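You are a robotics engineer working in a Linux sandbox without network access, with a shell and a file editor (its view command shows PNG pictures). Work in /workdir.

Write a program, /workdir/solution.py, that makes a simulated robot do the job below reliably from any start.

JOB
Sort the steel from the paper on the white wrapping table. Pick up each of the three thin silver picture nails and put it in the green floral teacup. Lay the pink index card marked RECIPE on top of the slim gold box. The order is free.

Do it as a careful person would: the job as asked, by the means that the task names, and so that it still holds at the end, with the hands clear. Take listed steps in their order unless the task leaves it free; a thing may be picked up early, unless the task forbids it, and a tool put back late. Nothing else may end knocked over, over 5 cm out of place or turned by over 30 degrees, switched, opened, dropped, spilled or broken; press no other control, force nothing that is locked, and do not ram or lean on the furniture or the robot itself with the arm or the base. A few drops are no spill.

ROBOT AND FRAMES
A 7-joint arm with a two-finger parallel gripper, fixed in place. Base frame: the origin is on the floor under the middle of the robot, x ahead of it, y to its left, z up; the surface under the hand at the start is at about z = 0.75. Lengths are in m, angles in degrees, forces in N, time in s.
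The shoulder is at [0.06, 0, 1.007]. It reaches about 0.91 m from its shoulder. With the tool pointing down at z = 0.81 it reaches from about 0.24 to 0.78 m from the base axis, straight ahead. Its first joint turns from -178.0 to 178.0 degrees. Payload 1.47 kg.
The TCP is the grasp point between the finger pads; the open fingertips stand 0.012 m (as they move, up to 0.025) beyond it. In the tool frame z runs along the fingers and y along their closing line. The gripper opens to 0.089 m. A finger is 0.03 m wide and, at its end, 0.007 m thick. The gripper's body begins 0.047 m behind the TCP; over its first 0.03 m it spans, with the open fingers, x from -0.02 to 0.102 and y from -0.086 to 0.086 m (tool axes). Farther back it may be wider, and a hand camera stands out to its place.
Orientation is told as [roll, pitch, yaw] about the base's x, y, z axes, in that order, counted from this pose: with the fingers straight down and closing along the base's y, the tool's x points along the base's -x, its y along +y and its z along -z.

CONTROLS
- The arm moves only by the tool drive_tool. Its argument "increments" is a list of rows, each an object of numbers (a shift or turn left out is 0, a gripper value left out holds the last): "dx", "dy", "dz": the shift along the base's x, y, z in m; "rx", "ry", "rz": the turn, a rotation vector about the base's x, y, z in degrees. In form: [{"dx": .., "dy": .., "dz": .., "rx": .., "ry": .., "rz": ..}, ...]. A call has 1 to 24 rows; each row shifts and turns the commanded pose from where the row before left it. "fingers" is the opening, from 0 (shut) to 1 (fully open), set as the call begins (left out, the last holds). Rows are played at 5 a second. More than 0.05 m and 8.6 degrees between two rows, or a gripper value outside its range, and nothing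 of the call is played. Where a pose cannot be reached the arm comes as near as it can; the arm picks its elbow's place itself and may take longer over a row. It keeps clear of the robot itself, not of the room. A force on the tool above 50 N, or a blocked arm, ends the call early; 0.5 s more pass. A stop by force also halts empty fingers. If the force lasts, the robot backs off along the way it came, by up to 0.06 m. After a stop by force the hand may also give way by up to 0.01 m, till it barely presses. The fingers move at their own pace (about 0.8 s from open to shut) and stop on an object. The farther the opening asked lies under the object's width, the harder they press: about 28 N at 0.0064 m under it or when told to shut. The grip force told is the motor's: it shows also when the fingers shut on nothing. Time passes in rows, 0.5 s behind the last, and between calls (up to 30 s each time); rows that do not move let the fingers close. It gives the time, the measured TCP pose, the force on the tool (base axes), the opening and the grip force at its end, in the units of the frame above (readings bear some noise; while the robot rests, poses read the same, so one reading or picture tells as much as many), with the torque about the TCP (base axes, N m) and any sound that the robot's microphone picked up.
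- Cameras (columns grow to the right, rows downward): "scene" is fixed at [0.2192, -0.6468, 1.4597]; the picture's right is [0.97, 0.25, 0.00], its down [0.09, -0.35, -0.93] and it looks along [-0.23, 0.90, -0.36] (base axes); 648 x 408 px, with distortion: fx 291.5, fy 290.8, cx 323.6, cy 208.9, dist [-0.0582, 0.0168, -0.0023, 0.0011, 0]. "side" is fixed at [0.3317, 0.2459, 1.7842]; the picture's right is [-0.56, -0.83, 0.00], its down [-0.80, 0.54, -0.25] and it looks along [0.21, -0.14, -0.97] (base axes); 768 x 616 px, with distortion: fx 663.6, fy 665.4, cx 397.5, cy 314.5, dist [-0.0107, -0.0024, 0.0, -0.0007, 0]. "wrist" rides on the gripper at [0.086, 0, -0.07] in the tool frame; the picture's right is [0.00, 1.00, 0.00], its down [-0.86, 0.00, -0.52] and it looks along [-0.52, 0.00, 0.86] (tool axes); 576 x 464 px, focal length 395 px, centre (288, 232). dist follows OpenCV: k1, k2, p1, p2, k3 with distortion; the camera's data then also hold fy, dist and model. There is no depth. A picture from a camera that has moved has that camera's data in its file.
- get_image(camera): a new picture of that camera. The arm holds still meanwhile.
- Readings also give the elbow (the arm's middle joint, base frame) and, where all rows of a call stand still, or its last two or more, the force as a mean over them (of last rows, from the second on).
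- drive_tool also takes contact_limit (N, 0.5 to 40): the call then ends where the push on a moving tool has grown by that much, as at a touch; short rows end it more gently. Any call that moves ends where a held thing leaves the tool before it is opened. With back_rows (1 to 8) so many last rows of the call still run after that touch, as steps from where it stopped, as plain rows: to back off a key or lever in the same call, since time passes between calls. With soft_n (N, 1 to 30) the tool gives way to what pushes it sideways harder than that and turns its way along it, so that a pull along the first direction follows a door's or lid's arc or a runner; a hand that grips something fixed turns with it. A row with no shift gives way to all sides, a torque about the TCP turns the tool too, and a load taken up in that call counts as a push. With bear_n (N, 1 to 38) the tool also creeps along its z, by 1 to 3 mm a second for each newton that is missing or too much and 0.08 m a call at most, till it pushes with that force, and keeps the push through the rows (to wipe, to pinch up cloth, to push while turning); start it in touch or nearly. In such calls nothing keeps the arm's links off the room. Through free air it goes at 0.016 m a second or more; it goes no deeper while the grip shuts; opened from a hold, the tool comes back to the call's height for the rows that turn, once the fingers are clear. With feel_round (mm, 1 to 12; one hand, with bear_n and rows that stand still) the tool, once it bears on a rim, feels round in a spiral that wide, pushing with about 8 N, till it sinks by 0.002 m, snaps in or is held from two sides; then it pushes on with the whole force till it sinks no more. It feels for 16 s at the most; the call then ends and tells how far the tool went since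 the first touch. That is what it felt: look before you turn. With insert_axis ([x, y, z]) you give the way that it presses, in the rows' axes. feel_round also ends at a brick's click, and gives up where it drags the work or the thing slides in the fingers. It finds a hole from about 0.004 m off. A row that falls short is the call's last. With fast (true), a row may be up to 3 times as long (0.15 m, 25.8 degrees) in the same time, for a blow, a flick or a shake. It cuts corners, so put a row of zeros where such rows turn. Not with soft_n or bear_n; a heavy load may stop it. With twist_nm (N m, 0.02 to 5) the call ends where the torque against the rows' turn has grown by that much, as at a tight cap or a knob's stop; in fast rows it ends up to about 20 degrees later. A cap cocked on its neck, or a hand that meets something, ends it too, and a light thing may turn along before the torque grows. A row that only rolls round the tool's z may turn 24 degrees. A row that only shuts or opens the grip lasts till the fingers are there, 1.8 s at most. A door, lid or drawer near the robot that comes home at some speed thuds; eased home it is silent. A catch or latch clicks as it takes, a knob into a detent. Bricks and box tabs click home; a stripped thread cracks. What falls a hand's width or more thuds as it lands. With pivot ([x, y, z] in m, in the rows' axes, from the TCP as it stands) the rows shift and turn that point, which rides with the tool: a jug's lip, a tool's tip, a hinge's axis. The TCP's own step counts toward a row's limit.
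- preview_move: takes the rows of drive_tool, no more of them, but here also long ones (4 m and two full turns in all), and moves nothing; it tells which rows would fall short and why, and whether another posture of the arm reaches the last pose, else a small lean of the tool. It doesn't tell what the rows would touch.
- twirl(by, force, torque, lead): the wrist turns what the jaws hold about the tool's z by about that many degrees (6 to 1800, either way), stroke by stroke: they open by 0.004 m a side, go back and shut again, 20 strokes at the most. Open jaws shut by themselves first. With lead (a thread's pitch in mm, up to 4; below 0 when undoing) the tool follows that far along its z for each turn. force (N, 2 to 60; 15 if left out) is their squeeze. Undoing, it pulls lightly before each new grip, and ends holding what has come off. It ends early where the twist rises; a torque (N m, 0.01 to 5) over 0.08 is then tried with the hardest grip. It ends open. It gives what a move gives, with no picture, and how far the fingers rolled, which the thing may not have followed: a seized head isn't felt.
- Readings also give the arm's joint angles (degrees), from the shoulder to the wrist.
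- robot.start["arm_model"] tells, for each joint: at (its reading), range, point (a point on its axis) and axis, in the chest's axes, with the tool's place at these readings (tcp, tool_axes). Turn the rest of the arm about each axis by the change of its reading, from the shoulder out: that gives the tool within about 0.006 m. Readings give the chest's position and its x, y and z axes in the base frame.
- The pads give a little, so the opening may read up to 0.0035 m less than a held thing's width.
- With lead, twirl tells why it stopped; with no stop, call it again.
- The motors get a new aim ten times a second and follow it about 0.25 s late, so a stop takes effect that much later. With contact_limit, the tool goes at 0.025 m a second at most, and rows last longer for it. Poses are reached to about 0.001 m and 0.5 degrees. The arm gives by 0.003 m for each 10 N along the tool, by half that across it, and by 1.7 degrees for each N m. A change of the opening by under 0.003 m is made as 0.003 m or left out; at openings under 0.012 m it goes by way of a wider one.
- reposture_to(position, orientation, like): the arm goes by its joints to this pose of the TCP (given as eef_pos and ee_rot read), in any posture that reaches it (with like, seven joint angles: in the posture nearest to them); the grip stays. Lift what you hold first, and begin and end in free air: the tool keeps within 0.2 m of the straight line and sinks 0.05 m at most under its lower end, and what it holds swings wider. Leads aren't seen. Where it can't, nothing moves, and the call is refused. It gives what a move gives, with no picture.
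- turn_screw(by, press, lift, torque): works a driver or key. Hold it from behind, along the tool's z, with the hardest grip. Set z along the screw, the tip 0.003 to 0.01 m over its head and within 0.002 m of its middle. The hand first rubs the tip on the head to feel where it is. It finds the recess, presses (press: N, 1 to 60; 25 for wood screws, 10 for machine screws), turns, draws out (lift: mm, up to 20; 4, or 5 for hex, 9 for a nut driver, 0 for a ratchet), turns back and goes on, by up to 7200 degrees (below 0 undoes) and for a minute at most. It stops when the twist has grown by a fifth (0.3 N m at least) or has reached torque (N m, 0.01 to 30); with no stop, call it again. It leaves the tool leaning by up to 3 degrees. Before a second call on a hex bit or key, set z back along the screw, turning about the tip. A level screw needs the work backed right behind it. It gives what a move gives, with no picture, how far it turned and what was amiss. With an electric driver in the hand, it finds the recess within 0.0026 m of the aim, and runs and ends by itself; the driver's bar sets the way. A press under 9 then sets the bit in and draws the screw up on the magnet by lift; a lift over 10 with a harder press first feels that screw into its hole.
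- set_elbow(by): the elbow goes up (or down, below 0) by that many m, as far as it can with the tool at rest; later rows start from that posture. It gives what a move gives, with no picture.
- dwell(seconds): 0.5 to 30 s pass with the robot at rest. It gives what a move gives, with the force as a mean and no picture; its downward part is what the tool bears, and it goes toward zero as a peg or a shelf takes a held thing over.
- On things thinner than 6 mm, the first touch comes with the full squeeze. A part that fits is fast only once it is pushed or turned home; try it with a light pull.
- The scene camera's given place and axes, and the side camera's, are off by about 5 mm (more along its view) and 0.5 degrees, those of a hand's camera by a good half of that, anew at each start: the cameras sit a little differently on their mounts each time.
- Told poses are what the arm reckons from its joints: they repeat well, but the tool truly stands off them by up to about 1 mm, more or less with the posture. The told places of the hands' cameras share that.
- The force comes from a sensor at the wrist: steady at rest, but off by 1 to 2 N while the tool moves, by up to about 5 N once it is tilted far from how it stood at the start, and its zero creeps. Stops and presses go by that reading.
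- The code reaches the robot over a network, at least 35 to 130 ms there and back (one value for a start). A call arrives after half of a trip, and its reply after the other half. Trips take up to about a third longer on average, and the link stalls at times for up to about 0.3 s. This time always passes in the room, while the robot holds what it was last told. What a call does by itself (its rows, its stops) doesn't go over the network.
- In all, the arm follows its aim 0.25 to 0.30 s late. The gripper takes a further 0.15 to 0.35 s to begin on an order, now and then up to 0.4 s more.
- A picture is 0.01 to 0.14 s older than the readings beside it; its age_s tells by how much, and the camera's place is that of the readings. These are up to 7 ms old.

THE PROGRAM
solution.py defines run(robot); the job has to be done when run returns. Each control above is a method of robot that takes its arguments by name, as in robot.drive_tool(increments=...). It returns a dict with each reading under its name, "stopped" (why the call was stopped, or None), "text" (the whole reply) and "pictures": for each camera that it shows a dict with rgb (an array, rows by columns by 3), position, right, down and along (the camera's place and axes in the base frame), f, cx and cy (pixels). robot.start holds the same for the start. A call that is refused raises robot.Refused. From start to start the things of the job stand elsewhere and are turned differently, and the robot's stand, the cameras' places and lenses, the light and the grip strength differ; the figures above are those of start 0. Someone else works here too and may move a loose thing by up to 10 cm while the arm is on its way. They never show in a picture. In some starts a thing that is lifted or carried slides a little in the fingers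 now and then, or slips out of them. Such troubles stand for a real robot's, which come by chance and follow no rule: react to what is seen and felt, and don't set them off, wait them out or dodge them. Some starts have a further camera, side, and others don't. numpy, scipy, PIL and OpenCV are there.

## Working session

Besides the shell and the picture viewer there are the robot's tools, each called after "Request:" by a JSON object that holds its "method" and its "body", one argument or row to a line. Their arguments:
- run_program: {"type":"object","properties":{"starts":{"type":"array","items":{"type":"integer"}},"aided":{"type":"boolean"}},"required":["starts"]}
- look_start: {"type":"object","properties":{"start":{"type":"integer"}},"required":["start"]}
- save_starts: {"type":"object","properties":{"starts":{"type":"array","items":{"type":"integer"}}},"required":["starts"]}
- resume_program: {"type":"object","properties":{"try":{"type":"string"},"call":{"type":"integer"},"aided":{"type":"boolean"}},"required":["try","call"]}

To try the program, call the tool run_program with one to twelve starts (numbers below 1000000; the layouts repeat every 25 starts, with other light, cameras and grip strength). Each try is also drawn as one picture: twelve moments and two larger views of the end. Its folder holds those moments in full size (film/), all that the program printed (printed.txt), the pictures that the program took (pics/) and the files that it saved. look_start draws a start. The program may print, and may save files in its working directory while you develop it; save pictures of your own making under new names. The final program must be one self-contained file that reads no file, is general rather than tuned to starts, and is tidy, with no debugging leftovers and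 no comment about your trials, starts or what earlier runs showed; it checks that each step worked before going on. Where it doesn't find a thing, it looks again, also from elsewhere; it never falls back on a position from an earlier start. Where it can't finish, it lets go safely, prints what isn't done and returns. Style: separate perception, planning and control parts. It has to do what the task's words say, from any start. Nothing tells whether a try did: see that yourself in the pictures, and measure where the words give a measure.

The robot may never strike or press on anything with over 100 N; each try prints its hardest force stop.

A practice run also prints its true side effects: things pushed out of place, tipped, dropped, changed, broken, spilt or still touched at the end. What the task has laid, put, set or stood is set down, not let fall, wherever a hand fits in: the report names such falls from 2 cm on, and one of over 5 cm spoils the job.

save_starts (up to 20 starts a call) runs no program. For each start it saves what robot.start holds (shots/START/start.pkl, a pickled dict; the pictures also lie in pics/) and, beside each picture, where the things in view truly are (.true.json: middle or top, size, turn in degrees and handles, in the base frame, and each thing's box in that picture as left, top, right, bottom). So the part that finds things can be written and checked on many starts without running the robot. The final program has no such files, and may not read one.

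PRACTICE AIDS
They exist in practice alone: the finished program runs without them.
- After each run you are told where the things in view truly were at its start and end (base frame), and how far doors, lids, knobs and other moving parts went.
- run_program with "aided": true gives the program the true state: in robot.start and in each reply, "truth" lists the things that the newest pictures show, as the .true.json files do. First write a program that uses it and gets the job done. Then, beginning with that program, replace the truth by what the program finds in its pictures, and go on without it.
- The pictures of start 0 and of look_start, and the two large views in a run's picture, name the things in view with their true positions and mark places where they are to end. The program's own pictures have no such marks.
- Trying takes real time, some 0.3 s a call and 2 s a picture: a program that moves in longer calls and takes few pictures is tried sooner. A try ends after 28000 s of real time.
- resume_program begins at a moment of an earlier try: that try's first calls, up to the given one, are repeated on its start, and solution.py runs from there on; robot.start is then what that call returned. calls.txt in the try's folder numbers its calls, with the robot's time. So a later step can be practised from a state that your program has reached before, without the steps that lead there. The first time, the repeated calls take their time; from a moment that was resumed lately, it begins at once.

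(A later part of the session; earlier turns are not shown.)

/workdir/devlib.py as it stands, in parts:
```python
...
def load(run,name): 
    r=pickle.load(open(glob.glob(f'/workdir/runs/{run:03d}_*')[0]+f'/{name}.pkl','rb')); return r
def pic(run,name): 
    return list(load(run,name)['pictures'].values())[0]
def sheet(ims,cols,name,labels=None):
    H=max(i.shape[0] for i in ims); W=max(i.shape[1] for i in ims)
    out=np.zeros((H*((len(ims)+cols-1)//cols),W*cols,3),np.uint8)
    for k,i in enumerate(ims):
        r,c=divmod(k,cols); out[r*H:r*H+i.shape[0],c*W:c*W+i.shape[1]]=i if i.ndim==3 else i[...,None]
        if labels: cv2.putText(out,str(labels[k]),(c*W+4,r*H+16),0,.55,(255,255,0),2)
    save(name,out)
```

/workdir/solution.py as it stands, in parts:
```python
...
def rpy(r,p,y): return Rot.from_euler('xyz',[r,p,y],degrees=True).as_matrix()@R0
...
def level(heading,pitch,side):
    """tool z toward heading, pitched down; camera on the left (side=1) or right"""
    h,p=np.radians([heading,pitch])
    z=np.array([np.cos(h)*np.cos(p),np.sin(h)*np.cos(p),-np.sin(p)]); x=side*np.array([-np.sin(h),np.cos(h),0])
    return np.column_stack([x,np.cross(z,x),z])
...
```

Request:
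{"method": "run_program", "body": {
  "starts": [6],
  "aided": true
}}

```text
start 6: the program ran to its end; ended at 112 s after 106 calls; force stops 0; side effects: none; picture: runs/010_start6/film.png
truly, at the start (base frame, m): picture nail middle [0.496, 0.247, 0.752], turned -155.0 degrees; floral teacup middle [0.39, 0.085, 0.778], turned 161.0 degrees; picture nail middle [0.416, 0.386, 0.752], turned -125.0 degrees; picture nail middle [0.581, 0.067, 0.752], turned -160.0 degrees; index card middle [0.297, 0.352, 0.751], turned -147.0 degrees; slim gold box middle [0.795, -0.007, 0.758], turned -54.0 degrees
truly, at the end (base frame, m): picture nail middle [0.382, 0.141, 0.764], turned -154.0 degrees; floral teacup middle [0.378, 0.143, 0.778], turned 162.0 degrees; picture nail middle [0.388, 0.139, 0.759], turned -157.0 degrees; picture nail middle [0.389, 0.148, 0.781], turned -89.0 degrees; index card middle [0.287, 0.338, 0.751], turned -134.0 degrees; slim gold box middle [0.795, -0.007, 0.758], turned -54.0 degrees; wooden gift tag middle [0.6, 0.36, 0.752], turned -84.0 degrees; leather key fob middle [0.59, 0.43, 0.752], turned -95.0 degrees; badge blank middle [0.55, 0.52, 0.753], turned 180.0 degrees; wooden gift tag middle [0.6, 0.3, 0.752], turned -90.0 degrees; badge blank middle [0.625, 0.51, 0.753], turned -150.0 degrees; leather key fob middle [0.7, 0.43, 0.752], turned -95.0 degrees; wooden gift tag middle [0.71, 0.33, 0.752], turned -78.0 degrees; correspondence card middle [0.57, 0.66, 0.75], its own corners [[0.531, 0.708, 0.75], [0.535, 0.609, 0.75], [0.609, 0.611, 0.75], [0.606, 0.711, 0.75]], 100% lying open; badge blank middle [0.7, 0.5, 0.753], turned -120.0 degrees
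truly, parts that move: eyelet press ram slides from 0 (shut) to 42 (open) mm: -0 at the start, -0 to -0 on the way, -0 at the end; eyelet press lever turns from 0 (shut) to 62 (open) degrees: -0 at the start, -0 to -0 on the way, -0 at the end
87  ] t 82.5 [0.5985, 0.0735, 0.8703] [-0.1, 0.0, -160.2] F [0.3, 0.1, -0.3] w 0.0041 18.6 q [51, 29, -49, 107, 26, 57, -30] 
   TRUE [([0.378, 0.143, 0.778], 162.0, 0, 0.108)]
 ->[0.3779 0.1442 0.8807] t 85.4 [0.3779, 0.144, 0.8799] [-0.3, 45.3, -85.8] F [-0.2, 0.6, 0.2] w 0.0041 19.0 q [59, -22, -58, 154, 39, 46, -120] 
 ->[0.3779 0.1442 0.8207] t 88.5 [0.3784, 0.1438, 0.8216] [0.1, 44.8, -85.5] F [-0.2, 0.2, 0.3] w 0.0041 18.7 q [76, -4, -74, 152, 60, 50, -141] 
   TRUE [([0.382, 0.141, 0.764], -154.0, 78, 0.05), ([0.388, 0.139, 0.759], -157.0, 82, 0.042), ([0.378, 0.146, 0.792], -86.0, 45, 0.075)]
grip 0.170 t 90.4 [0.3782, 0.1438, 0.8216] [0.1, 44.8, -85.6] F [-0.2, 0.3, 0.4] w 0.0149 0.1 q [76, -4, -74, 152, 60, 50, -141] 
 ->[0.3782 0.1438 0.9016] t 92.2 [0.3781, 0.145, 0.9014] [0.4, 44.8, -85.1] F [-0.2, 0.3, 0.2] w 0.0149 0.0 q [55, -26, -54, 154, 34, 48, -114] 
   TRUE [([0.382, 0.141, 0.764], -154.0, 78, 0.05), ([0.388, 0.139, 0.759], -157.0, 82, 0.042), ([0.389, 0.148, 0.781], -89.0, 132, 0.075)]
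 ->[0.3419 0.1337 0.8456] t 97.2 [0.342, 0.1334, 0.8446] [0.2, 31.4, -165.3] F [0.1, 0.2, 0.0] w 0.0888 0.1 q [52, -37, -43, 174, -89, 21, 76] 
   TRUE [([0.378, 0.143, 0.778], 162.0, 0, 0.108)]
   TRUE [([0.297, 0.352, 0.751], -147.0, 0, 0.127)]
 ->[0.297 0.352 0.8  ] t 99.4 [0.2971, 0.3515, 0.8005] [0.3, -0.2, -147.1] F [-0.1, 0.2, 0.1] w 0.0888 0.0 q [103, 12, -46, 138, 15, 35, 12] 
   TRUE [([0.297, 0.352, 0.751], -147.0, 0, 0.127)]
 ->[0.297 0.352 0.78 ] t 100.2 [0.2979, 0.352, 0.7804] [-0.3, -0.2, -147.3] F [0.2, 0.2, 0.2] w 0.0888 0.1 q [100, 16, -43, 138, 21, 32, 8] 
 ->[0.297 0.352 0.755] t 102.0 [0.2964, 0.3523, 0.7625] [0.1, 0.2, -146.8] F [-0.1, -0.7, 1.6] w 0.0888 0.6 q [98, 19, -40, 138, 24, 30, 5] stopped in row 6: the force on the tool changed by as much a
 ->[0.2964 0.3523 0.763 ] t 102.8 [0.2963, 0.3523, 0.7625] [0.1, 0.3, -146.8] F [0.1, 0.3, 0.4] w 0.0888 0.1 q [98, 19, -40, 138, 24, 29, 6] 
turn 60 t 106.0 [0.2965, 0.3521, 0.7641] [0.0, 0.3, -87.0] F [0.7, 0.9, 2.0] w 0.0888 1.0 q [87, 16, -29, 138, 17, 28, -49] 
   TRUE [([0.3, 0.352, 0.759], -113.0, 14, 0.127)]
turn -100 t 109.1 [0.2967, 0.352, 0.7644] [0.0, 0.2, 172.9] F [0.3, 0.1, 5.1] w 0.0888 0.3 q [106, 21, -47, 137, 30, 32, 42] 
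   TRUE [([0.281, 0.342, 0.751], -150.0, 0, 0.127)]
   TRUE [([0.287, 0.338, 0.751], -134.0, 0, 0.127)]
 ->[0.2968 0.3521 0.8143] t 111.5 [0.2967, 0.3514, 0.8126] [-0.1, 0.2, -166.9] F [0.6, 0.5, 0.1] w 0.0888 0.1 q [107, 10, -50, 138, 13, 36, 33]
```

```bash
cd /workdir; grep -E "probe|TRUE|grip|stopped" runs/010_start6/printed.txt | sed 's/q \[[^]]*\]//; s/stopped in row.*/STOP/' | cut -c1-170 | head -28; python3 -c "
from devlib import *
n=['sv%d'%k for k in range(8)]+['nail1','hover1','held2','cupend']
sheet([cv2.resize(pic(10,x+'_wrist')['rgb'],None,fx=.8,fy=.8,interpolation=cv2.INTER_AREA) for x in n],4,'view/a.jpg',n)
"
```

```text
   TRUE [([0.39, 0.085, 0.778], 161.0, 0, 0.108)]
probe 0.000 ->[0.3898 0.085  0.77  ] t 26.8 [0.3909, 0.0848, 0.8217] [0.0, 0.1, -165.5] F [0.3, -0.8, 1.0] w 0.0 17.1  STOP
probe 0.012 ->[0.3869 0.0971 0.77  ] t 30.1 [0.3864, 0.0969, 0.8297] [0.0, 0.1, -165.5] F [-0.4, -0.2, 1.5] w 0.0 17.4  STOP
probe 0.018 ->[0.3855 0.1027 0.77  ] t 33.5 [0.3858, 0.1027, 0.8299] [0.2, -0.2, -165.5] F [-0.3, 0.1, 2.0] w 0.0 15.1  STOP
probe 0.024 ->[0.3845 0.1089 0.77  ] t 36.9 [0.3842, 0.1087, 0.8299] [-0.2, -0.4, -165.5] F [-0.2, 0.0, 1.2] w 0.0 16.9  STOP
   TRUE [([0.379, 0.143, 0.778], 163.0, 0, 0.108)]
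   TRUE [([0.496, 0.247, 0.752], -155.0, 0, 0.05), ([0.416, 0.386, 0.752], -125.0, 0, 0.042), ([0.581, 0.067, 0.752], -160.0, 0, 0.075)]
 ->[0.416 0.386 0.765] t 43.6 [0.4162, 0.3866, 0.7753] [0.0, 0.1, -125.1] F [0.2, -0.1, 0.6] w 0.0224 0.0  STOP
grip 0.000 t 45.0 [0.4162, 0.3866, 0.7753] [0.0, 0.1, -125.1] F [0.1, 0.1, 0.1] w 0.0041 18.3  
   TRUE [([0.379, 0.143, 0.778], 163.0, 0, 0.108)]
   TRUE [([0.496, 0.247, 0.752], -155.0, 0, 0.05), ([0.38, 0.142, 0.773], -166.0, 0, 0.042), ([0.581, 0.067, 0.752], -160.0, 0, 0.075)]
grip 0.170 t 53.7 [0.3801, 0.1422, 0.7958] [0.0, 0.1, -165.5] F [0.1, 0.1, 0.1] w 0.0149 0.1  
   TRUE [([0.496, 0.247, 0.752], -155.0, 0, 0.05), ([0.388, 0.139, 0.759], -154.0, 90, 0.042), ([0.581, 0.067, 0.752], -160.0, 0, 0.075)]
 ->[0.496 0.247 0.765] t 60.9 [0.4966, 0.2466, 0.7753] [0.2, 0.0, -154.8] F [0.2, 0.0, 1.4] w 0.0227 0.1  STOP
grip 0.000 t 62.1 [0.4965, 0.2466, 0.7752] [0.2, 0.0, -154.8] F [0.4, 0.2, 0.1] w 0.0041 18.8  
   TRUE [([0.379, 0.143, 0.778], 163.0, 0, 0.108)]
   TRUE [([0.379, 0.142, 0.774], -166.0, 1, 0.05), ([0.387, 0.139, 0.762], -155.0, 85, 0.042), ([0.581, 0.067, 0.752], -160.0, 0, 0.075)]
grip 0.170 t 71.0 [0.3791, 0.1421, 0.7968] [0.2, -0.2, -165.8] F [0.1, 0.2, 0.1] w 0.0149 0.0  
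   TRUE [([0.382, 0.141, 0.764], -154.0, 78, 0.05), ([0.388, 0.139, 0.759], -157.0, 82, 0.042), ([0.581, 0.067, 0.752], -160.0, 0, 0.075)]
 ->[0.5989 0.0735 0.765 ] t 79.1 [0.5991, 0.073, 0.7754] [0.0, 0.0, -160.2] F [-0.3, 0.2, 0.9] w 0.0219 0.0  STOP
grip 0.000 t 80.5 [0.5991, 0.073, 0.7753] [0.0, 0.1, -160.2] F [0.1, 0.2, 0.1] w 0.0041 18.8  
   TRUE [([0.378, 0.143, 0.778], 162.0, 0, 0.108)]
   TRUE [([0.382, 0.141, 0.764], -154.0, 78, 0.05), ([0.388, 0.139, 0.759], -157.0, 82, 0.042), ([0.378, 0.146, 0.792], -86.0, 45, 0.075)]
grip 0.170 t 90.4 [0.3782, 0.1438, 0.8216] [0.1, 44.8, -85.6] F [-0.2, 0.3, 0.4] w 0.0149 0.1  
   TRUE [([0.382, 0.141, 0.764], -154.0, 78, 0.05), ([0.388, 0.139, 0.759], -157.0, 82, 0.042), ([0.389, 0.148, 0.781], -89.0, 132, 0.075)]
   TRUE [([0.378, 0.143, 0.778], 162.0, 0, 0.108)]
   TRUE [([0.297, 0.352, 0.751], -147.0, 0, 0.127)]
   TRUE [([0.297, 0.352, 0.751], -147.0, 0, 0.127)]
```

View /workdir/view/a.jpg

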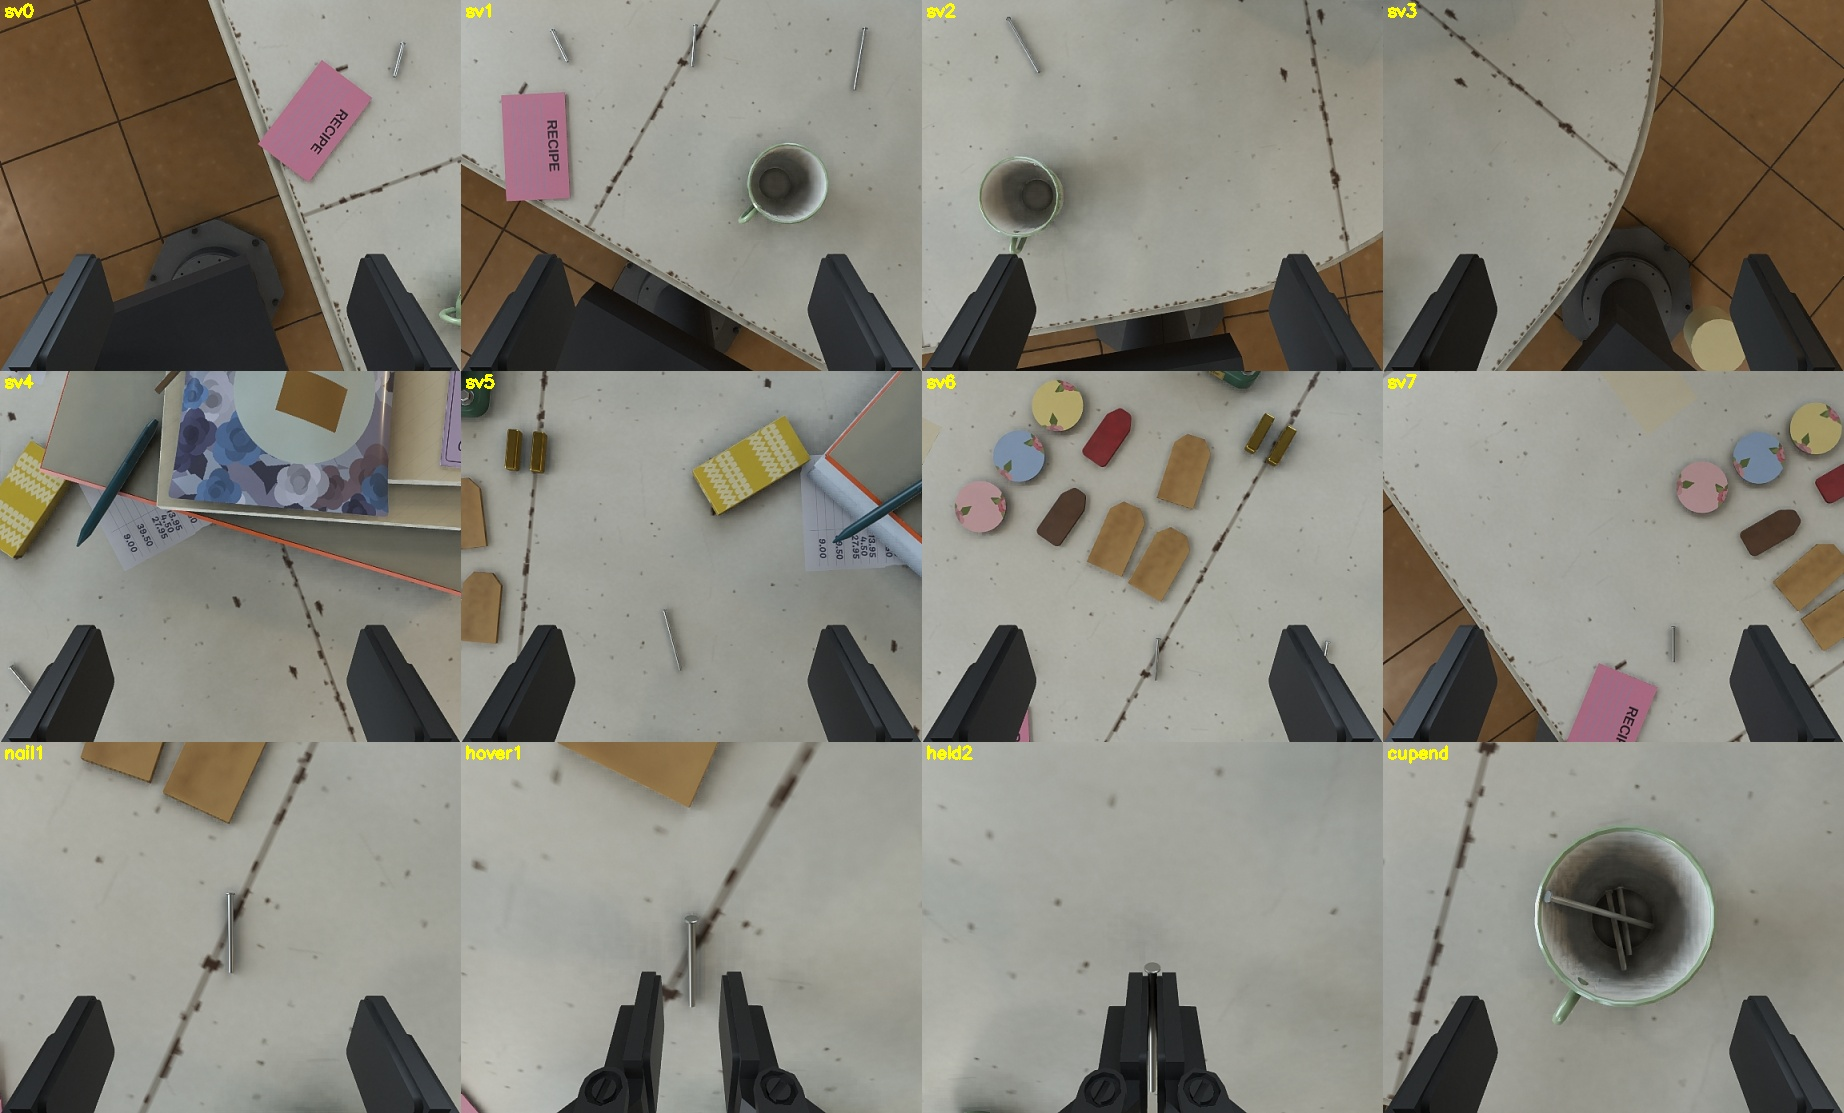

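```bash
cd /workdir
mkdir -p src; cat > exp_6.py <<'E'
import numpy as np, cv2, pickle
from scipy.spatial.transform import Rotation
FD=np.diag([-1.,1,-1])
def rot(p): return Rotation.from_euler('ZYX',[p[3],-p[4],p[5]],degrees=True).as_matrix()@np.diag([1.,-1,-1])
def U(h): return np.array([np.cos(np.radians(h)),np.sin(np.radians(h)),0])
def azi(p): return np.degrees(np.arctan2(p[1],p[0]-.06))
def wrap(a,n=360): return (a+n/2)%n-n/2
class Arm:
    def __init__(s,r): s.r=r; s.last=r.start
    @property
    def R(s): return Rotation.from_euler('xyz',s.last['ee_rot'],degrees=True).as_matrix()@FD
    @property
    def pose(s):
        h,l,r=Rotation.from_matrix(s.R@np.diag([1.,-1,-1])).as_euler('ZYX',degrees=True); p=s.last['eef_pos']
        return np.r_[p,azi(p)+wrap(h-azi(p)),-l,r]
    def rows(s,goal,step=.045,turn=8):
        a=s.pose; g=np.array(goal,float); g[3]=azi(g)+wrap(g[3]-azi(g))
        def pol(p): return np.r_[np.hypot(p[0]-.06,p[1]),azi(p),p[2:]]
        n=1
        while True:
            w=np.linspace(pol(a),pol(g),n+1); P=np.array([np.r_[U(x[1])[:2]*x[0]+[.06,0],x[2:]] for x in w])
            d=np.diff(P[:,:3],axis=0); t=np.array([Rotation.from_matrix(rot(P[i+1])@rot(P[i]).T).as_rotvec(degrees=True) for i in range(n)])
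            if np.linalg.norm(d,axis=1).max()<step and np.linalg.norm(t,axis=1).max()<turn: break
            n+=1
        return [dict(zip(('dx','dy','dz','rx','ry','rz'),map(float,x))) for x in np.c_[d,t]]
    def go(s,g,**kw):
        rows=s.rows(g)
        for i in range(0,len(rows),24):
            s.last=s.r.drive_tool(increments=rows[i:i+24],**kw)
        e=s.pose-g; e[3]=wrap(e[3])
        if s.last['stopped'] or np.abs(e[:3]).max()>.004 or np.abs(e[3:]).max()>2: print('SHORT',np.round(g,3),np.round(e,3),s.last['joint angles'],s.last['stopped'])
    def pic(s,name):
        r=s.r.get_image(camera='wrist'); r.update({k:s.last[k] for k in ('eef_pos','ee_rot','gripper_width','joint angles')})
        pickle.dump(r,open(f'{name}_wrist.pkl','wb')); return r
def view(xy,h,head,t=31.2):
    p=np.r_[0,0,0,head,t,0]; p[:3]=np.r_[xy[:2],.75+h]-rot(p)@[.086,0,-.07]; return p
def run(robot):
    a=Arm(robot); p=a.pose; az=azi(p); R=rot([0,0,0,az,0,0])
    a.last=robot.reposture_to(position=list(p[:3]),orientation=list(Rotation.from_matrix(R@FD).as_euler('xyz',degrees=True)),like=[az,0,0,90,0,90,0])
    k=0; th={}
    for r,azs in ((.35,(65,28,-8,-45)),(.62,(-25,0,27,54))):
        for az in azs:
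            a.go(view(U(az)*r+[.06,0,0],.38,az))
            for t in a.pic('sv%d'%k)['truth']: th[t['name'],t.get('size',[0])[0]]=t
            k+=1
    def one(n): return [t for k,t in sorted(th.items()) if k[0]==n]
    c=one('slim gold box')[0]['centre']; a.go(view(c,.3,azi(c))); a.pic('box')
    for i,n in enumerate(one('picture nail')):
        c=n['centre']; hd=azi(c)+wrap(n['yaw']-azi(c),180)
        a.go([c[0],c[1],.88,hd,0,0],fingers=1); a.pic('look%d'%i)
        if c[0]<.68: 
            a.go([c[0],c[1],.805,hd,0,0],fingers=.25); a.pic('hover%d'%i); a.go([c[0],c[1],.88,hd,0,0])
    c=one('floral teacup')[0]['centre']; a.go([c[0],c[1],.88,azi(c),0,0],fingers=0); a.pic('cup'); print('cup',a.last['joint angles'])
    c=one('index card')[0]['centre']; a.go(view(c,.28,azi(c)),fingers=1); a.pic('card'); print('card',a.last['joint angles'])
    if c[0]>.55:
        for rows in ([dict(dx=.1)],[dict(dx=.1),dict(dx=.4),dict(rz=300)]):
            r=robot.preview_move(increments=rows); print(r)
E
cp exp_6.py solution.py; python3 -c "
from exp_6 import *; from k_all import level,rpy
print(np.abs(rot([0,0,0,40,20,0])-rpy(0,0,220)@Rotation.from_euler('y',20,degrees=True).as_matrix()).max(), np.abs(rot([0,0,0,-54+90,0,62])-level(-54,28,1)).max(), np.abs(rot([0,0,0,-54+90,0,-62])-level(-54,28,1)).max())"
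```

```text
1.1102230246251565e-16 1.765895185717854 1.1102230246251565e-16
```

Request:
{"method": "run_program", "body": {
  "starts": [25,26,32,34,39,43,44,45,46,48],
  "aided": true
}}

```text
start 25: the program ran to its end; ended at 45 s after 35 calls; force stops 0; side effects: none; picture: runs/011_start25/film.png
truly, at the start (base frame, m): picture nail middle [0.532, 0.297, 0.752], turned -114.0 degrees; floral teacup middle [0.345, 0.11, 0.778], turned -52.0 degrees; picture nail middle [0.687, 0.055, 0.752], turned 42.0 degrees; picture nail middle [0.446, 0.286, 0.752], turned -47.0 degrees; index card middle [0.319, 0.294, 0.751], turned -75.0 degrees; slim gold box middle [0.795, 0.043, 0.758], turned -54.0 degrees; pack of paper napkins middle [0.762, -0.251, 0.889], turned -115.0 degrees; glue blister card middle [0.695, -0.402, 0.886], turned -116.0 degrees; ballpoint pen middle [0.75, -0.085, 0.833], turned -52.0 degrees; small gift box lid middle [0.77, -0.338, 0.872], turned -112.0 degrees; medium gift box lid middle [0.762, -0.335, 0.849], turned -114.0 degrees; small gift box middle [0.77, -0.338, 0.866], turned -112.0 degrees; medium gift box middle [0.762, -0.335, 0.841], turned -114.0 degrees; large gift box lid middle [0.795, -0.315, 0.812], turned -126.0 degrees; invoice middle [0.76, -0.125, 0.75], its own corners [[0.815, -0.017, 0.75], [0.677, -0.036, 0.75], [0.705, -0.234, 0.75], [0.843, -0.215, 0.75]], 100% lying open; large gift box middle [0.795, -0.315, 0.789], turned -126.0 degrees
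truly, at the end (base frame, m): picture nail middle [0.532, 0.297, 0.752], turned -114.0 degrees; floral teacup middle [0.345, 0.11, 0.778], turned -52.0 degrees; picture nail middle [0.687, 0.055, 0.752], turned 42.0 degrees; picture nail middle [0.446, 0.286, 0.752], turned -47.0 degrees; index card middle [0.319, 0.294, 0.751], turned -75.0 degrees; slim gold box middle [0.795, 0.043, 0.758], turned -54.0 degrees; wooden gift tag middle [0.6, 0.35, 0.752], turned -90.0 degrees; wooden gift tag middle [0.6, 0.41, 0.752], turned -84.0 degrees; leather key fob middle [0.59, 0.48, 0.752], turned -95.0 degrees; badge blank middle [0.55, 0.57, 0.753], turned 180.0 degrees
truly, parts that move: eyelet press ram slides from 0 (shut) to 42 (open) mm: -0 at the start, -0 to -0 on the way, -0 at the end; eyelet press lever turns from 0 (shut) to 62 (open) degrees: -0 at the start, -0 to -0 on the way, -0 at the end
cup [39.5, -26.8, -18.7, 156.5, -11.0, 49.6, 8.7]
card [53.3, -39.7, -7.5, 171.1, -10.9, 17.3, 6.9]

start 26: the program ran to its end; ended at 47 s after 35 calls; force stops 0; side effects: none; picture: runs/011_start26/film.png
truly, at the start (base frame, m): picture nail middle [0.593, 0.199, 0.752], turned 41.0 degrees; floral teacup middle [0.337, 0.028, 0.778], turned 103.0 degrees; picture nail middle [0.392, 0.202, 0.752], turned -86.0 degrees; picture nail middle [0.764, 0.208, 0.752], turned -32.0 degrees; index card middle [0.355, 0.497, 0.751], turned 71.0 degrees; slim gold box middle [0.795, 0.043, 0.758], turned -54.0 degrees
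truly, at the end (base frame, m): picture nail middle [0.593, 0.199, 0.752], turned 41.0 degrees; floral teacup middle [0.337, 0.028, 0.778], turned 103.0 degrees; picture nail middle [0.392, 0.202, 0.752], turned -86.0 degrees; picture nail middle [0.764, 0.208, 0.752], turned -32.0 degrees; index card middle [0.355, 0.497, 0.751], turned 71.0 degrees; slim gold box middle [0.795, 0.043, 0.758], turned -54.0 degrees; badge blank middle [0.55, 0.57, 0.753], turned 180.0 degrees; leather key fob middle [0.59, 0.48, 0.752], turned -95.0 degrees; wooden gift tag middle [0.6, 0.41, 0.752], turned -84.0 degrees; wooden gift tag middle [0.6, 0.35, 0.752], turned -90.0 degrees; badge blank middle [0.625, 0.56, 0.753], turned -150.0 degrees; correspondence card middle [0.57, 0.71, 0.75], its own corners [[0.531, 0.758, 0.75], [0.535, 0.659, 0.75], [0.609, 0.661, 0.75], [0.606, 0.761, 0.75]], 100% lying open; leather key fob middle [0.7, 0.48, 0.752], turned -95.0 degrees; badge blank middle [0.7, 0.55, 0.753], turned -120.0 degrees; wooden gift tag middle [0.71, 0.38, 0.752], turned -78.0 degrees
truly, parts that move: eyelet press ram slides from 0 (shut) to 42 (open) mm: -0 at the start, -0 to -0 on the way, -0 at the end; eyelet press lever turns from 0 (shut) to 62 (open) degrees: -0 at the start, -0 to -0 on the way, -0 at the end
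SHORT [  0.764   0.208   0.88  -32.      0.      0.   ] [-2.2e-02 -0.0e+00 -1.0e-03  9.1e+00 -2.0e-01 -1.0e-01] [18.3, 70.1, -7.3, 21.4, 6.9, 88.9, 38.6] None
cup [14.7, -32.4, -9.4, 161.1, -6.5, 51.2, 5.2]
card [44.8, 1.5, 14.6, 136.2, -1.2, 11.1, 0.8]

start 32: the program ran to its end; ended at 50 s after 40 calls; force stops 0; side effects: none; picture: runs/011_start32/film.png
truly, at the start (base frame, m): picture nail middle [0.514, 0.322, 0.752], turned -107.0 degrees; floral teacup middle [0.601, 0.099, 0.778], turned -157.0 degrees; picture nail middle [0.583, 0.01, 0.752], turned -49.0 degrees; picture nail middle [0.44, 0.107, 0.752], turned 141.0 degrees; index card middle [0.572, 0.217, 0.751], turned -4.0 degrees; slim gold box middle [0.795, -0.007, 0.758], turned -54.0 degrees; ballpoint pen middle [0.75, -0.135, 0.833], turned -52.0 degrees; pack of paper napkins middle [0.762, -0.301, 0.889], turned -115.0 degrees; invoice middle [0.76, -0.175, 0.75], its own corners [[0.815, -0.067, 0.75], [0.677, -0.086, 0.75], [0.705, -0.284, 0.75], [0.843, -0.265, 0.75]], 100% lying open
truly, at the end (base frame, m): picture nail middle [0.514, 0.322, 0.752], turned -107.0 degrees; floral teacup middle [0.601, 0.099, 0.778], turned -157.0 degrees; picture nail middle [0.583, 0.01, 0.752], turned -49.0 degrees; picture nail middle [0.44, 0.107, 0.752], turned 141.0 degrees; index card middle [0.572, 0.217, 0.751], turned -4.0 degrees; slim gold box middle [0.795, -0.007, 0.758], turned -54.0 degrees; wooden gift tag middle [0.6, 0.3, 0.752], turned -90.0 degrees; wooden gift tag middle [0.6, 0.36, 0.752], turned -84.0 degrees; wooden gift tag middle [0.71, 0.33, 0.752], turned -78.0 degrees; leather key fob middle [0.59, 0.43, 0.752], turned -95.0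 degrees; sleeve of brass eyelets middle [0.79, 0.245, 0.756], turned 180.0 degrees; sleeve of brass eyelets middle [0.79, 0.275, 0.756], turned 180.0 degrees; leather key fob middle [0.7, 0.43, 0.752], turned -95.0 degrees; badge blank middle [0.55, 0.52, 0.753], turned 180.0 degrees; badge blank middle [0.625, 0.51, 0.753], turned -150.0 degrees; badge blank middle [0.7, 0.5, 0.753], turned -120.0 degrees
truly, parts that move: eyelet press ram slides from 0 (shut) to 42 (open) mm: -0 at the start, -0 to -0 on the way, -0 at the end; eyelet press lever turns from 0 (shut) to 62 (open) degrees: -0 at the start, -0 to -0 on the way, -0 at the end
ow 2, 3 (row 2: the arm is stretched; short by 0.169 m and 0.0 degrees; no clear posture reaches the last pose from here)', 'truth': [{'name': 'picture nail', 'centre': [0.514, 0.322, 0.752], 'size': [0.05, 0.004, 0.005], 'yaw': -107.0, 'tilt': 0, 'foot_top_z': [0.75, 0.755]}, {'name': 'floral teacup', 'centre': [0.601, 0.099, 0.778], 'size': [0.108, 0.08, 0.056], 'yaw': -157.0, 'tilt': 0, 'foot_top_z': [0.75, 0.806], 'handles': [[0.556, 0.08, 0.786]]}, {'name': 'picture nail', 'centre': [0.583, 0.01, 0.752], 'size': [0.042, 0.004, 0.005], 'yaw': -49.0, 'tilt': 0, 'foot_top_z': [0.75, 0.755]}, {'name': 'picture nail', 'centre': [0.44, 0.107, 0.752], 'size': [0.075, 0.004, 0.005], 'yaw': 141.0, 'tilt': 0, 'foot_top_z': [0.75, 0.755]}, {'name': 'index card', 'centre': [0.572, 0.217, 0.751], 'size': [0.127, 0.076, 0.002], 'yaw': -4.0, 'tilt': 0, 'foot_top_z': [0.75, 0.752]}, {'name': 'slim gold box', 'centre': [0.795, -0.007, 0.758], 'size': [0.125, 0.06, 0.016], 'yaw': -54.0, 'tilt': 0, 'foot_top_z': [0.75, 0.766]}, {'name': 'wooden gift tag', 'centre': [0.6, 0.3, 0.752], 'size': [0.046, 0.084, 0.004], 'yaw': -90.0, 'tilt': 0, 'foot_top_z':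 [0.75, 0.754]}, {'name': 'wooden gift tag', 'centre': [0.6, 0.36, 0.752], 'size': [0.046, 0.084, 0.004], 'yaw': -84.0, 'tilt': 0, 'foot_top_z': [0.75, 0.754]}, {'name': 'wooden gift tag', 'centre': [0.71, 0.33, 0.752], 'size': [0.046, 0.084, 0.004], 'yaw': -78.0, 'tilt': 0, 'foot_top_z': [0.75, 0.754]}, {'name': 'leather key fob', 'centre': [0.59, 0.43, 0.752], 'size': [0.034, 0.072, 0.004], 'yaw': -95.0, 'tilt': 0, 'foot_top_z': [0.75, 0.754]}, {'name': 'sleeve of brass eyelets', 'centre': [0.79, 0.245, 0.756], 'size': [0.048, 0.014, 0.012], 'yaw': 180.0, 'tilt': 0, 'foot_top_z': [0.75, 0.762]}, {'name': 'sleeve of brass eyelets', 'centre': [0.79, 0.275, 0.756], 'size': [0.048, 0.014, 0.012], 'yaw': 180.0, 'tilt': 0, 'foot_top_z': [0.75, 0.762]}, {'name': 'leather key fob', 'centre': [0.7, 0.43, 0.752], 'size': [0.034, 0.072, 0.004], 'yaw': -95.0, 'tilt': 0, 'foot_top_z': [0.75, 0.754]}, {'name': 'badge blank', 'centre': [0.55, 0.52, 0.753], 'size': [0.058, 0.057, 0.006], 'yaw': 180.0, 'tilt': 0, 'foot_top_z': [0.75, 0.756]}, {'name': 'badge blank', 'centre': [0.625, 0.51, 0.753], 'size': [0.058, 0.057, 0.006], 'yaw': -150.0, 'tilt': 0, 'foot_top_z': [0.75, 0.756]}, {'name': 'badge blank', 'centre': [0.7, 0.5, 0.753], 'size': [0.058, 0.057, 0.006], 'yaw': -120.0, 'tilt': 0, 'foot_top_z': [0.75, 0.756]}], 'pictures': {}}

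start 34: the program ran to its end; ended at 42 s after 35 calls; force stops 0; side effects: none; picture: runs/011_start34/film.png
truly, at the start (base frame, m): picture nail middle [0.465, 0.214, 0.752], turned -124.0 degrees; floral teacup middle [0.343, 0.274, 0.778], turned 72.0 degrees; picture nail middle [0.363, 0.059, 0.752], turned -121.0 degrees; picture nail middle [0.804, 0.174, 0.752], turned 119.0 degrees; index card middle [0.481, 0.42, 0.751], turned 93.0 degrees; slim gold box middle [0.795, 0.043, 0.758], turned -54.0 degrees; wooden gift tag middle [0.6, 0.35, 0.752], turned -90.0 degrees; wooden gift tag middle [0.6, 0.41, 0.752], turned -84.0 degrees; leather key fob middle [0.59, 0.48, 0.752], turned -95.0 degrees
truly, at the end (base frame, m): picture nail middle [0.465, 0.214, 0.752], turned -124.0 degrees; floral teacup middle [0.343, 0.274, 0.778], turned 72.0 degrees; picture nail middle [0.363, 0.059, 0.752], turned -121.0 degrees; picture nail middle [0.804, 0.174, 0.752], turned 119.0 degrees; index card middle [0.481, 0.42, 0.751], turned 93.0 degrees; slim gold box middle [0.795, 0.043, 0.758], turned -54.0 degrees; wooden gift tag middle [0.6, 0.41, 0.752], turned -84.0 degrees; wooden gift tag middle [0.6, 0.35, 0.752], turned -90.0 degrees; leather key fob middle [0.59, 0.48, 0.752], turned -95.0 degrees; badge blank middle [0.55, 0.57, 0.753], turned 180.0 degrees; badge blank middle [0.625, 0.56, 0.753], turned -150.0 degrees; wooden gift tag middle [0.71, 0.38, 0.752], turned -78.0 degrees; leather key fob middle [0.7, 0.48, 0.752], turned -95.0 degrees; badge blank middle [0.7, 0.55, 0.753], turned -120.0 degrees; correspondence card middle [0.57, 0.71, 0.75], its own corners [[0.531, 0.758, 0.75], [0.535, 0.659, 0.75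], [0.609, 0.661, 0.75], [0.606, 0.761, 0.75]], 100% lying open; sleeve of brass eyelets middle [0.79, 0.325, 0.756], turned 180.0 degrees
truly, parts that move: eyelet press ram slides from 0 (shut) to 42 (open) mm: -0 at the start, -0 to -0 on the way, -0 at the end; eyelet press lever turns from 0 (shut) to 62 (open) degrees: -0 at the start, -0 to -0 on the way, -0 at the end
SHORT [  0.804   0.174   0.88  -61.      0.      0.   ] [-5.60e-02  1.70e-02 -0.00e+00  1.91e+01 -1.00e-01 -0.00e+00] [17.2, 68.9, -8.5, 23.7, 7.9, 87.7, 55.8] None
cup [33.9, -7.4, 10.3, 140.5, 1.5, 46.9, -0.9]
card [33.8, 4.5, 11.0, 132.4, -1.3, 12.1, 0.6]

start 39: the program ran to its end; ended at 48 s after 35 calls; force stops 0; side effects: none; picture: runs/011_start39/film.png
truly, at the start (base frame, m): picture nail middle [0.402, 0.272, 0.752], turned 127.0 degrees; floral teacup middle [0.281, 0.055, 0.778], turned -142.0 degrees; picture nail middle [0.676, 0.189, 0.752], turned -13.0 degrees; picture nail middle [0.744, 0.139, 0.752], turned -166.0 degrees; index card middle [0.316, 0.38, 0.751], turned -173.0 degrees; slim gold box middle [0.745, -0.007, 0.758], turned -54.0 degrees; wooden gift tag middle [0.55, 0.3, 0.752], turned -90.0 degrees; wooden gift tag middle [0.55, 0.36, 0.752], turned -84.0 degrees; leather key fob middle [0.54, 0.43, 0.752], turned -95.0 degrees; wooden gift tag middle [0.66, 0.33, 0.752], turned -78.0 degrees; badge blank middle [0.5, 0.52, 0.753], turned 180.0 degrees; leather key fob middle [0.65, 0.43, 0.752], turned -95.0 degrees; badge blank middle [0.575, 0.51, 0.753], turned -150.0 degrees; sleeve of brass eyelets middle [0.74, 0.245, 0.756], turned 180.0 degrees
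truly, at the end (base frame, m): picture nail middle [0.402, 0.272, 0.752], turned 127.0 degrees; floral teacup middle [0.281, 0.055, 0.778], turned -142.0 degrees; picture nail middle [0.676, 0.189, 0.752], turned -13.0 degrees; picture nail middle [0.744, 0.139, 0.752], turned -166.0 degrees; index card middle [0.316, 0.38, 0.751], turned -173.0 degrees; slim gold box middle [0.745, -0.007, 0.758], turned -54.0 degrees; wooden gift tag middle [0.55, 0.36, 0.752], turned -84.0 degrees; leather key fob middle [0.54, 0.43, 0.752], turned -95.0 degrees; wooden gift tag middle [0.55, 0.3, 0.752], turned -90.0 degrees; badge blank middle [0.5, 0.52, 0.753], turned 180.0 degrees; badge blank middle [0.575, 0.51, 0.753], turned -150.0 degrees; leather key fob middle [0.65, 0.43, 0.752], turned -95.0 degrees; wooden gift tag middle [0.66, 0.33, 0.752], turned -78.0 degrees; correspondence card middle [0.52, 0.66, 0.75], its own corners [[0.481, 0.708, 0.75], [0.485, 0.609, 0.75], [0.559, 0.611, 0.75], [0.556, 0.711, 0.75]], 100% lying open; badge blank middle [0.65, 0.5, 0.753], turned -120.0 degrees
truly, parts that move: eyelet press ram slides from 0 (shut) to 42 (open) mm: -0 at the start, -0 to -0 on the way, -0 at the end; eyelet press lever turns from 0 (shut) to 62 (open) degrees: -0 at the start, -0 to -0 on the way, -0 at the end
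cup [22.5, -47.9, -9.3, 169.7, -8.1, 57.8, 6.8]
card [54.2, -21.6, 2.3, 159.1, 2.5, 11.7, -1.8]

start 43: the program ran to its end; ended at 52 s after 35 calls; force stops 0; side effects: none; picture: runs/011_start43/film.png
truly, at the start (base frame, m): picture nail middle [0.764, -0.115, 0.752], turned -110.0 degrees; floral teacup middle [0.505, -0.281, 0.778], turned 18.0 degrees; picture nail middle [0.637, -0.202, 0.752], turned 92.0 degrees; picture nail middle [0.661, -0.056, 0.752], turned 113.0 degrees; index card middle [0.288, -0.23, 0.751], turned -72.0 degrees; slim gold box middle [0.745, -0.307, 0.758], turned -54.0 degrees; leather key fob middle [0.54, 0.13, 0.752], turned -95.0 degrees; badge blank middle [0.5, 0.22, 0.753], turned 180.0 degrees; wooden gift tag middle [0.55, 0.06, 0.752], turned -84.0 degrees; wooden gift tag middle [0.55, 0.0, 0.752], turned -90.0 degrees; badge blank middle [0.575, 0.21, 0.753], turned -150.0 degrees; leather key fob middle [0.65, 0.13, 0.752], turned -95.0 degrees; badge blank middle [0.65, 0.2, 0.753], turned -120.0 degrees; wooden gift tag middle [0.66, 0.03, 0.752], turned -78.0 degrees; correspondence card middle [0.52, 0.36, 0.75], its own corners [[0.481, 0.408, 0.75], [0.484, 0.309, 0.75], [0.559, 0.311, 0.75], [0.556, 0.411, 0.75]], 100% lying open; eyelet press ram middle [0.83, 0.07, 0.922], slid to -0.0 (shut 0.0, open 0.042)
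truly, at the end (base frame, m): picture nail middle [0.764, -0.115, 0.752], turned -110.0 degrees; floral teacup middle [0.505, -0.281, 0.778], turned 18.0 degrees; picture nail middle [0.637, -0.202, 0.752], turned 92.0 degrees; picture nail middle [0.661, -0.056, 0.752], turned 113.0 degrees; index card middle [0.288, -0.23, 0.751], turned -72.0 degrees; slim gold box middle [0.745, -0.307, 0.758], turned -54.0 degrees; wooden gift tag middle [0.55, 0.0, 0.752], turned -90.0 degrees; wooden gift tag middle [0.55, 0.06, 0.752], turned -84.0 degrees
truly, parts that move: eyelet press ram slides from 0 (shut) to 42 (open) mm: -0 at the start, -0 to -0 on the way, -0 at the end; eyelet press lever turns from 0 (shut) to 62 (open) degrees: -0 at the start, -0 to -0 on the way, -0 at the end; badge press lever turns from 0 (shut) to 62 (open) degrees: -0 at the start, -0 to -0 on the way, -0 at the end; badge press ram slides from 0 (shut) to 42 (open) mm: -0 at the start, -0 to -0 on the way, -0 at the end
cup [0.4, 19.5, -35.5, 111.1, 14.1, 53.7, -10.1]
card [-23.0, -72.2, -32.9, 178.9, -48.9, 44.6, 30.5]

start 44: the program ran to its end; ended at 45 s after 35 calls; force stops 0; side effects: none; picture: runs/011_start44/film.png
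truly, at the start (base frame, m): picture nail middle [0.545, 0.356, 0.752], turned -69.0 degrees; floral teacup middle [0.393, 0.151, 0.778], turned 154.0 degrees; picture nail middle [0.69, 0.222, 0.752], turned -43.0 degrees; picture nail middle [0.663, 0.31, 0.752], turned -23.0 degrees; index card middle [0.361, 0.264, 0.751], turned -2.0 degrees; slim gold box middle [0.795, 0.093, 0.758], turned -54.0 degrees
truly, at the end (base frame, m): picture nail middle [0.545, 0.356, 0.752], turned -69.0 degrees; floral teacup middle [0.393, 0.151, 0.778], turned 154.0 degrees; picture nail middle [0.69, 0.222, 0.752], turned -43.0 degrees; picture nail middle [0.663, 0.31, 0.752], turned -23.0 degrees; index card middle [0.361, 0.264, 0.751], turned -2.0 degrees; slim gold box middle [0.795, 0.093, 0.758], turned -54.0 degrees; wooden gift tag middle [0.6, 0.4, 0.752], turned -90.0 degrees; wooden gift tag middle [0.6, 0.46, 0.752], turned -84.0 degrees; leather key fob middle [0.59, 0.53, 0.752], turned -95.0 degrees
truly, parts that move: eyelet press ram slides from 0 (shut) to 42 (open) mm: -0 at the start, -0 to -0 on the way, -0 at the end; eyelet press lever turns from 0 (shut) to 62 (open) degrees: -0 at the start, -0 to -0 on the way, -0 at the end
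cup [42.6, -13.3, -18.0, 145.6, -5.9, 47.3, 4.7]
card [46.0, -37.1, -7.3, 169.4, -12.2, 16.3, 8.5]

start 45: the program ran to its end; ended at 46 s after 38 calls; force stops 0; side effects: none; picture: runs/011_start45/film.png
truly, at the start (base frame, m): picture nail middle [0.465, 0.454, 0.752], turned -157.0 degrees; floral teacup middle [0.489, 0.357, 0.778], turned -162.0 degrees; picture nail middle [0.382, 0.566, 0.752], turned 78.0 degrees; picture nail middle [0.377, 0.294, 0.752], turned -161.0 degrees; index card middle [0.24, 0.452, 0.751], turned 117.0 degrees; slim gold box middle [0.745, 0.193, 0.758], turned -54.0 degrees; ballpoint pen middle [0.701, 0.066, 0.833], turned -52.0 degrees; wooden gift tag middle [0.55, 0.5, 0.752], turned -90.0 degrees; wooden gift tag middle [0.55, 0.56, 0.752], turned -84.0 degrees
truly, at the end (base frame, m): picture nail middle [0.465, 0.454, 0.752], turned -157.0 degrees; floral teacup middle [0.489, 0.357, 0.778], turned -162.0 degrees; picture nail middle [0.382, 0.566, 0.752], turned 78.0 degrees; picture nail middle [0.377, 0.294, 0.752], turned -161.0 degrees; index card middle [0.24, 0.452, 0.751], turned 117.0 degrees; slim gold box middle [0.745, 0.193, 0.758], turned -54.0 degrees; wooden gift tag middle [0.55, 0.5, 0.752], turned -90.0 degrees; wooden gift tag middle [0.55, 0.56, 0.752], turned -84.0 degrees; leather key fob middle [0.54, 0.63, 0.752], turned -95.0 degrees; badge blank middle [0.5, 0.72, 0.753], turned 180.0 degrees
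truly, parts that move: eyelet press ram slides from 0 (shut) to 42 (open) mm: -0 at the start, -0 to -0 on the way, -0 at the end; eyelet press lever turns from 0 (shut) to 62 (open) degrees: -0 at the start, -0 to -0 on the way, -0 at the end
cup [45.6, 21.7, -6.5, 103.6, 2.5, 54.7, -1.5]
card [62.0, -15.7, 7.4, 154.2, 6.7, 10.2, -5.0]

start 46: the program ran to its end; ended at 49 s after 38 calls; force stops 0; side effects: none; picture: runs/011_start46/film.png
truly, at the start (base frame, m): picture nail middle [0.471, 0.289, 0.752], turned 36.0 degrees; floral teacup middle [0.329, 0.134, 0.778], turned -56.0 degrees; picture nail middle [0.215, 0.26, 0.752], turned 92.0 degrees; picture nail middle [0.465, 0.158, 0.752], turned 55.0 degrees; index card middle [0.261, 0.463, 0.751], turned 18.0 degrees; slim gold box middle [0.745, 0.093, 0.758], turned -54.0 degrees; wooden gift tag middle [0.55, 0.4, 0.752], turned -90.0 degrees; wooden gift tag middle [0.55, 0.46, 0.752], turned -84.0 degrees; ballpoint pen middle [0.701, -0.034, 0.833], turned -52.0 degrees; wooden gift tag middle [0.66, 0.43, 0.752], turned -78.0 degrees; sleeve of brass eyelets middle [0.74, 0.345, 0.756], turned 180.0 degrees; leather key fob middle [0.54, 0.53, 0.752], turned -95.0 degrees
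truly, at the end (base frame, m): picture nail middle [0.471, 0.289, 0.752], turned 36.0 degrees; floral teacup middle [0.329, 0.134, 0.778], turned -56.0 degrees; picture nail middle [0.215, 0.26, 0.752], turned 92.0 degrees; picture nail middle [0.465, 0.158, 0.752], turned 55.0 degrees; index card middle [0.261, 0.463, 0.751], turned 18.0 degrees; slim gold box middle [0.745, 0.093, 0.758], turned -54.0 degrees; wooden gift tag middle [0.55, 0.4, 0.752], turned -90.0 degrees; wooden gift tag middle [0.55, 0.46, 0.752], turned -84.0 degrees; leather key fob middle [0.54, 0.53, 0.752], turned -95.0 degrees; badge blank middle [0.5, 0.62, 0.753], turned 180.0 degrees; badge blank middle [0.575, 0.61, 0.753], turned -150.0 degrees; wooden gift tag middle [0.66, 0.43, 0.752], turned -78.0 degrees; leather key fob middle [0.65, 0.53, 0.752], turned -95.0 degrees
truly, parts that move: eyelet press ram slides from 0 (shut) to 42 (open) mm: -0 at the start, -0 to -0 on the way, -0 at the end; eyelet press lever turns from 0 (shut) to 62 (open) degrees: -0 at the start, -0 to -0 on the way, -0 at the end
cup [23.3, -26.5, 3.3, 157.4, 1.8, 49.2, -1.4]
card [49.5, -12.2, 19.0, 150.2, 13.8, 10.5, -10.3]

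start 48: the program ran to its end; ended at 48 s after 38 calls; force stops 0; side effects: none; picture: runs/011_start48/film.png
truly, at the start (base frame, m): picture nail middle [0.606, 0.096, 0.752], turned -35.0 degrees; floral teacup middle [0.46, 0.201, 0.778], turned -105.0 degrees; picture nail middle [0.523, 0.3, 0.752], turned -108.0 degrees; picture nail middle [0.578, 0.185, 0.752], turned -65.0 degrees; index card middle [0.391, 0.428, 0.751], turned 11.0 degrees; slim gold box middle [0.745, 0.043, 0.758], turned -54.0 degrees; wooden gift tag middle [0.55, 0.35, 0.752], turned -90.0 degrees; wooden gift tag middle [0.55, 0.41, 0.752], turned -84.0 degrees; leather key fob middle [0.54, 0.48, 0.752], turned -95.0 degrees; wooden gift tag middle [0.66, 0.38, 0.752], turned -78.0 degrees
truly, at the end (base frame, m): picture nail middle [0.606, 0.096, 0.752], turned -35.0 degrees; floral teacup middle [0.46, 0.201, 0.778], turned -105.0 degrees; picture nail middle [0.523, 0.3, 0.752], turned -108.0 degrees; picture nail middle [0.578, 0.185, 0.752], turned -65.0 degrees; index card middle [0.391, 0.428, 0.751], turned 11.0 degrees; slim gold box middle [0.745, 0.043, 0.758], turned -54.0 degrees; wooden gift tag middle [0.55, 0.41, 0.752], turned -84.0 degrees; wooden gift tag middle [0.55, 0.35, 0.752], turned -90.0 degrees; leather key fob middle [0.54, 0.48, 0.752], turned -95.0 degrees; badge blank middle [0.5, 0.57, 0.753], turned 180.0 degrees; badge blank middle [0.575, 0.56, 0.753], turned -150.0 degrees; wooden gift tag middle [0.66, 0.38, 0.752], turned -78.0 degrees; leather key fob middle [0.65, 0.48, 0.752], turned -95.0 degrees; badge blank middle [0.65, 0.55, 0.753], turned -120.0 degrees; correspondence card middle [0.52,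 0.71, 0.75], its own corners [[0.481, 0.758, 0.75], [0.485, 0.659, 0.75], [0.559, 0.661, 0.75], [0.556, 0.761, 0.75]], 100% lying open; sleeve of brass eyelets middle [0.74, 0.325, 0.756], turned 180.0 degrees
truly, parts that move: eyelet press ram slides from 0 (shut) to 42 (open) mm: -0 at the start, -0 to -0 on the way, -0 at the end; eyelet press lever turns from 0 (shut) to 62 (open) degrees: -0 at the start, -0 to -0 on the way, -0 at the end
cup [37.5, 2.5, -10.9, 129.7, 0.5, 47.8, -0.3]
card [49.0, -5.1, 3.4, 143.6, 0.1, 10.2, 0.2]
```

```bash
cd /workdir
cut -c1-420 runs/011_start32/printed.txt | tail -2; cat >> devlib.py <<'E'
DATA=sorted(glob.glob('/workdir/runs/011_*'))
def shot(d,n):
    r=pickle.load(open(f'{d}/{n}_wrist.pkl','rb')); return r
E
python3 -c "
from devlib import *
ims=[];lab=[]
for d in DATA:
    for i in range(3):
        r=shot(d,'look%d'%i); im=r['pictures']['wrist']['rgb']; ims.append(im[90:280,200:380]); lab.append(d[-2:])
sheet(ims,10,'view/a.jpg',lab)
"
```

```text
{'stopped': None, 'text': 'every row is in reach', 'every row is in reach': '', 'truth': [{'name': 'picture nail', 'centre': [0.514, 0.322, 0.752], 'size': [0.05, 0.004, 0.005], 'yaw': -107.0, 'tilt': 0, 'foot_top_z': [0.75, 0.755]}, {'name': 'floral teacup', 'centre': [0.601, 0.099, 0.778], 'size': [0.108, 0.08, 0.056], 'yaw': -157.0, 'tilt': 0, 'foot_top_z': [0.75, 0.806], 'handles': [[0.556, 0.08, 0.786]]}, {'name
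{'stopped': None, 'text': 'would fall short: row 2, 3 (row 2: the arm is stretched; short by 0.169 m and 0.0 degrees; no clear posture reaches the last pose from here)', 'would fall short': 'row 2, 3 (row 2: the arm is stretched; short by 0.169 m and 0.0 degrees; no clear posture reaches the last pose from here)', 'truth': [{'name': 'picture nail', 'centre': [0.514, 0.322, 0.752], 'size': [0.05, 0.004, 0.005], 'yaw':
```

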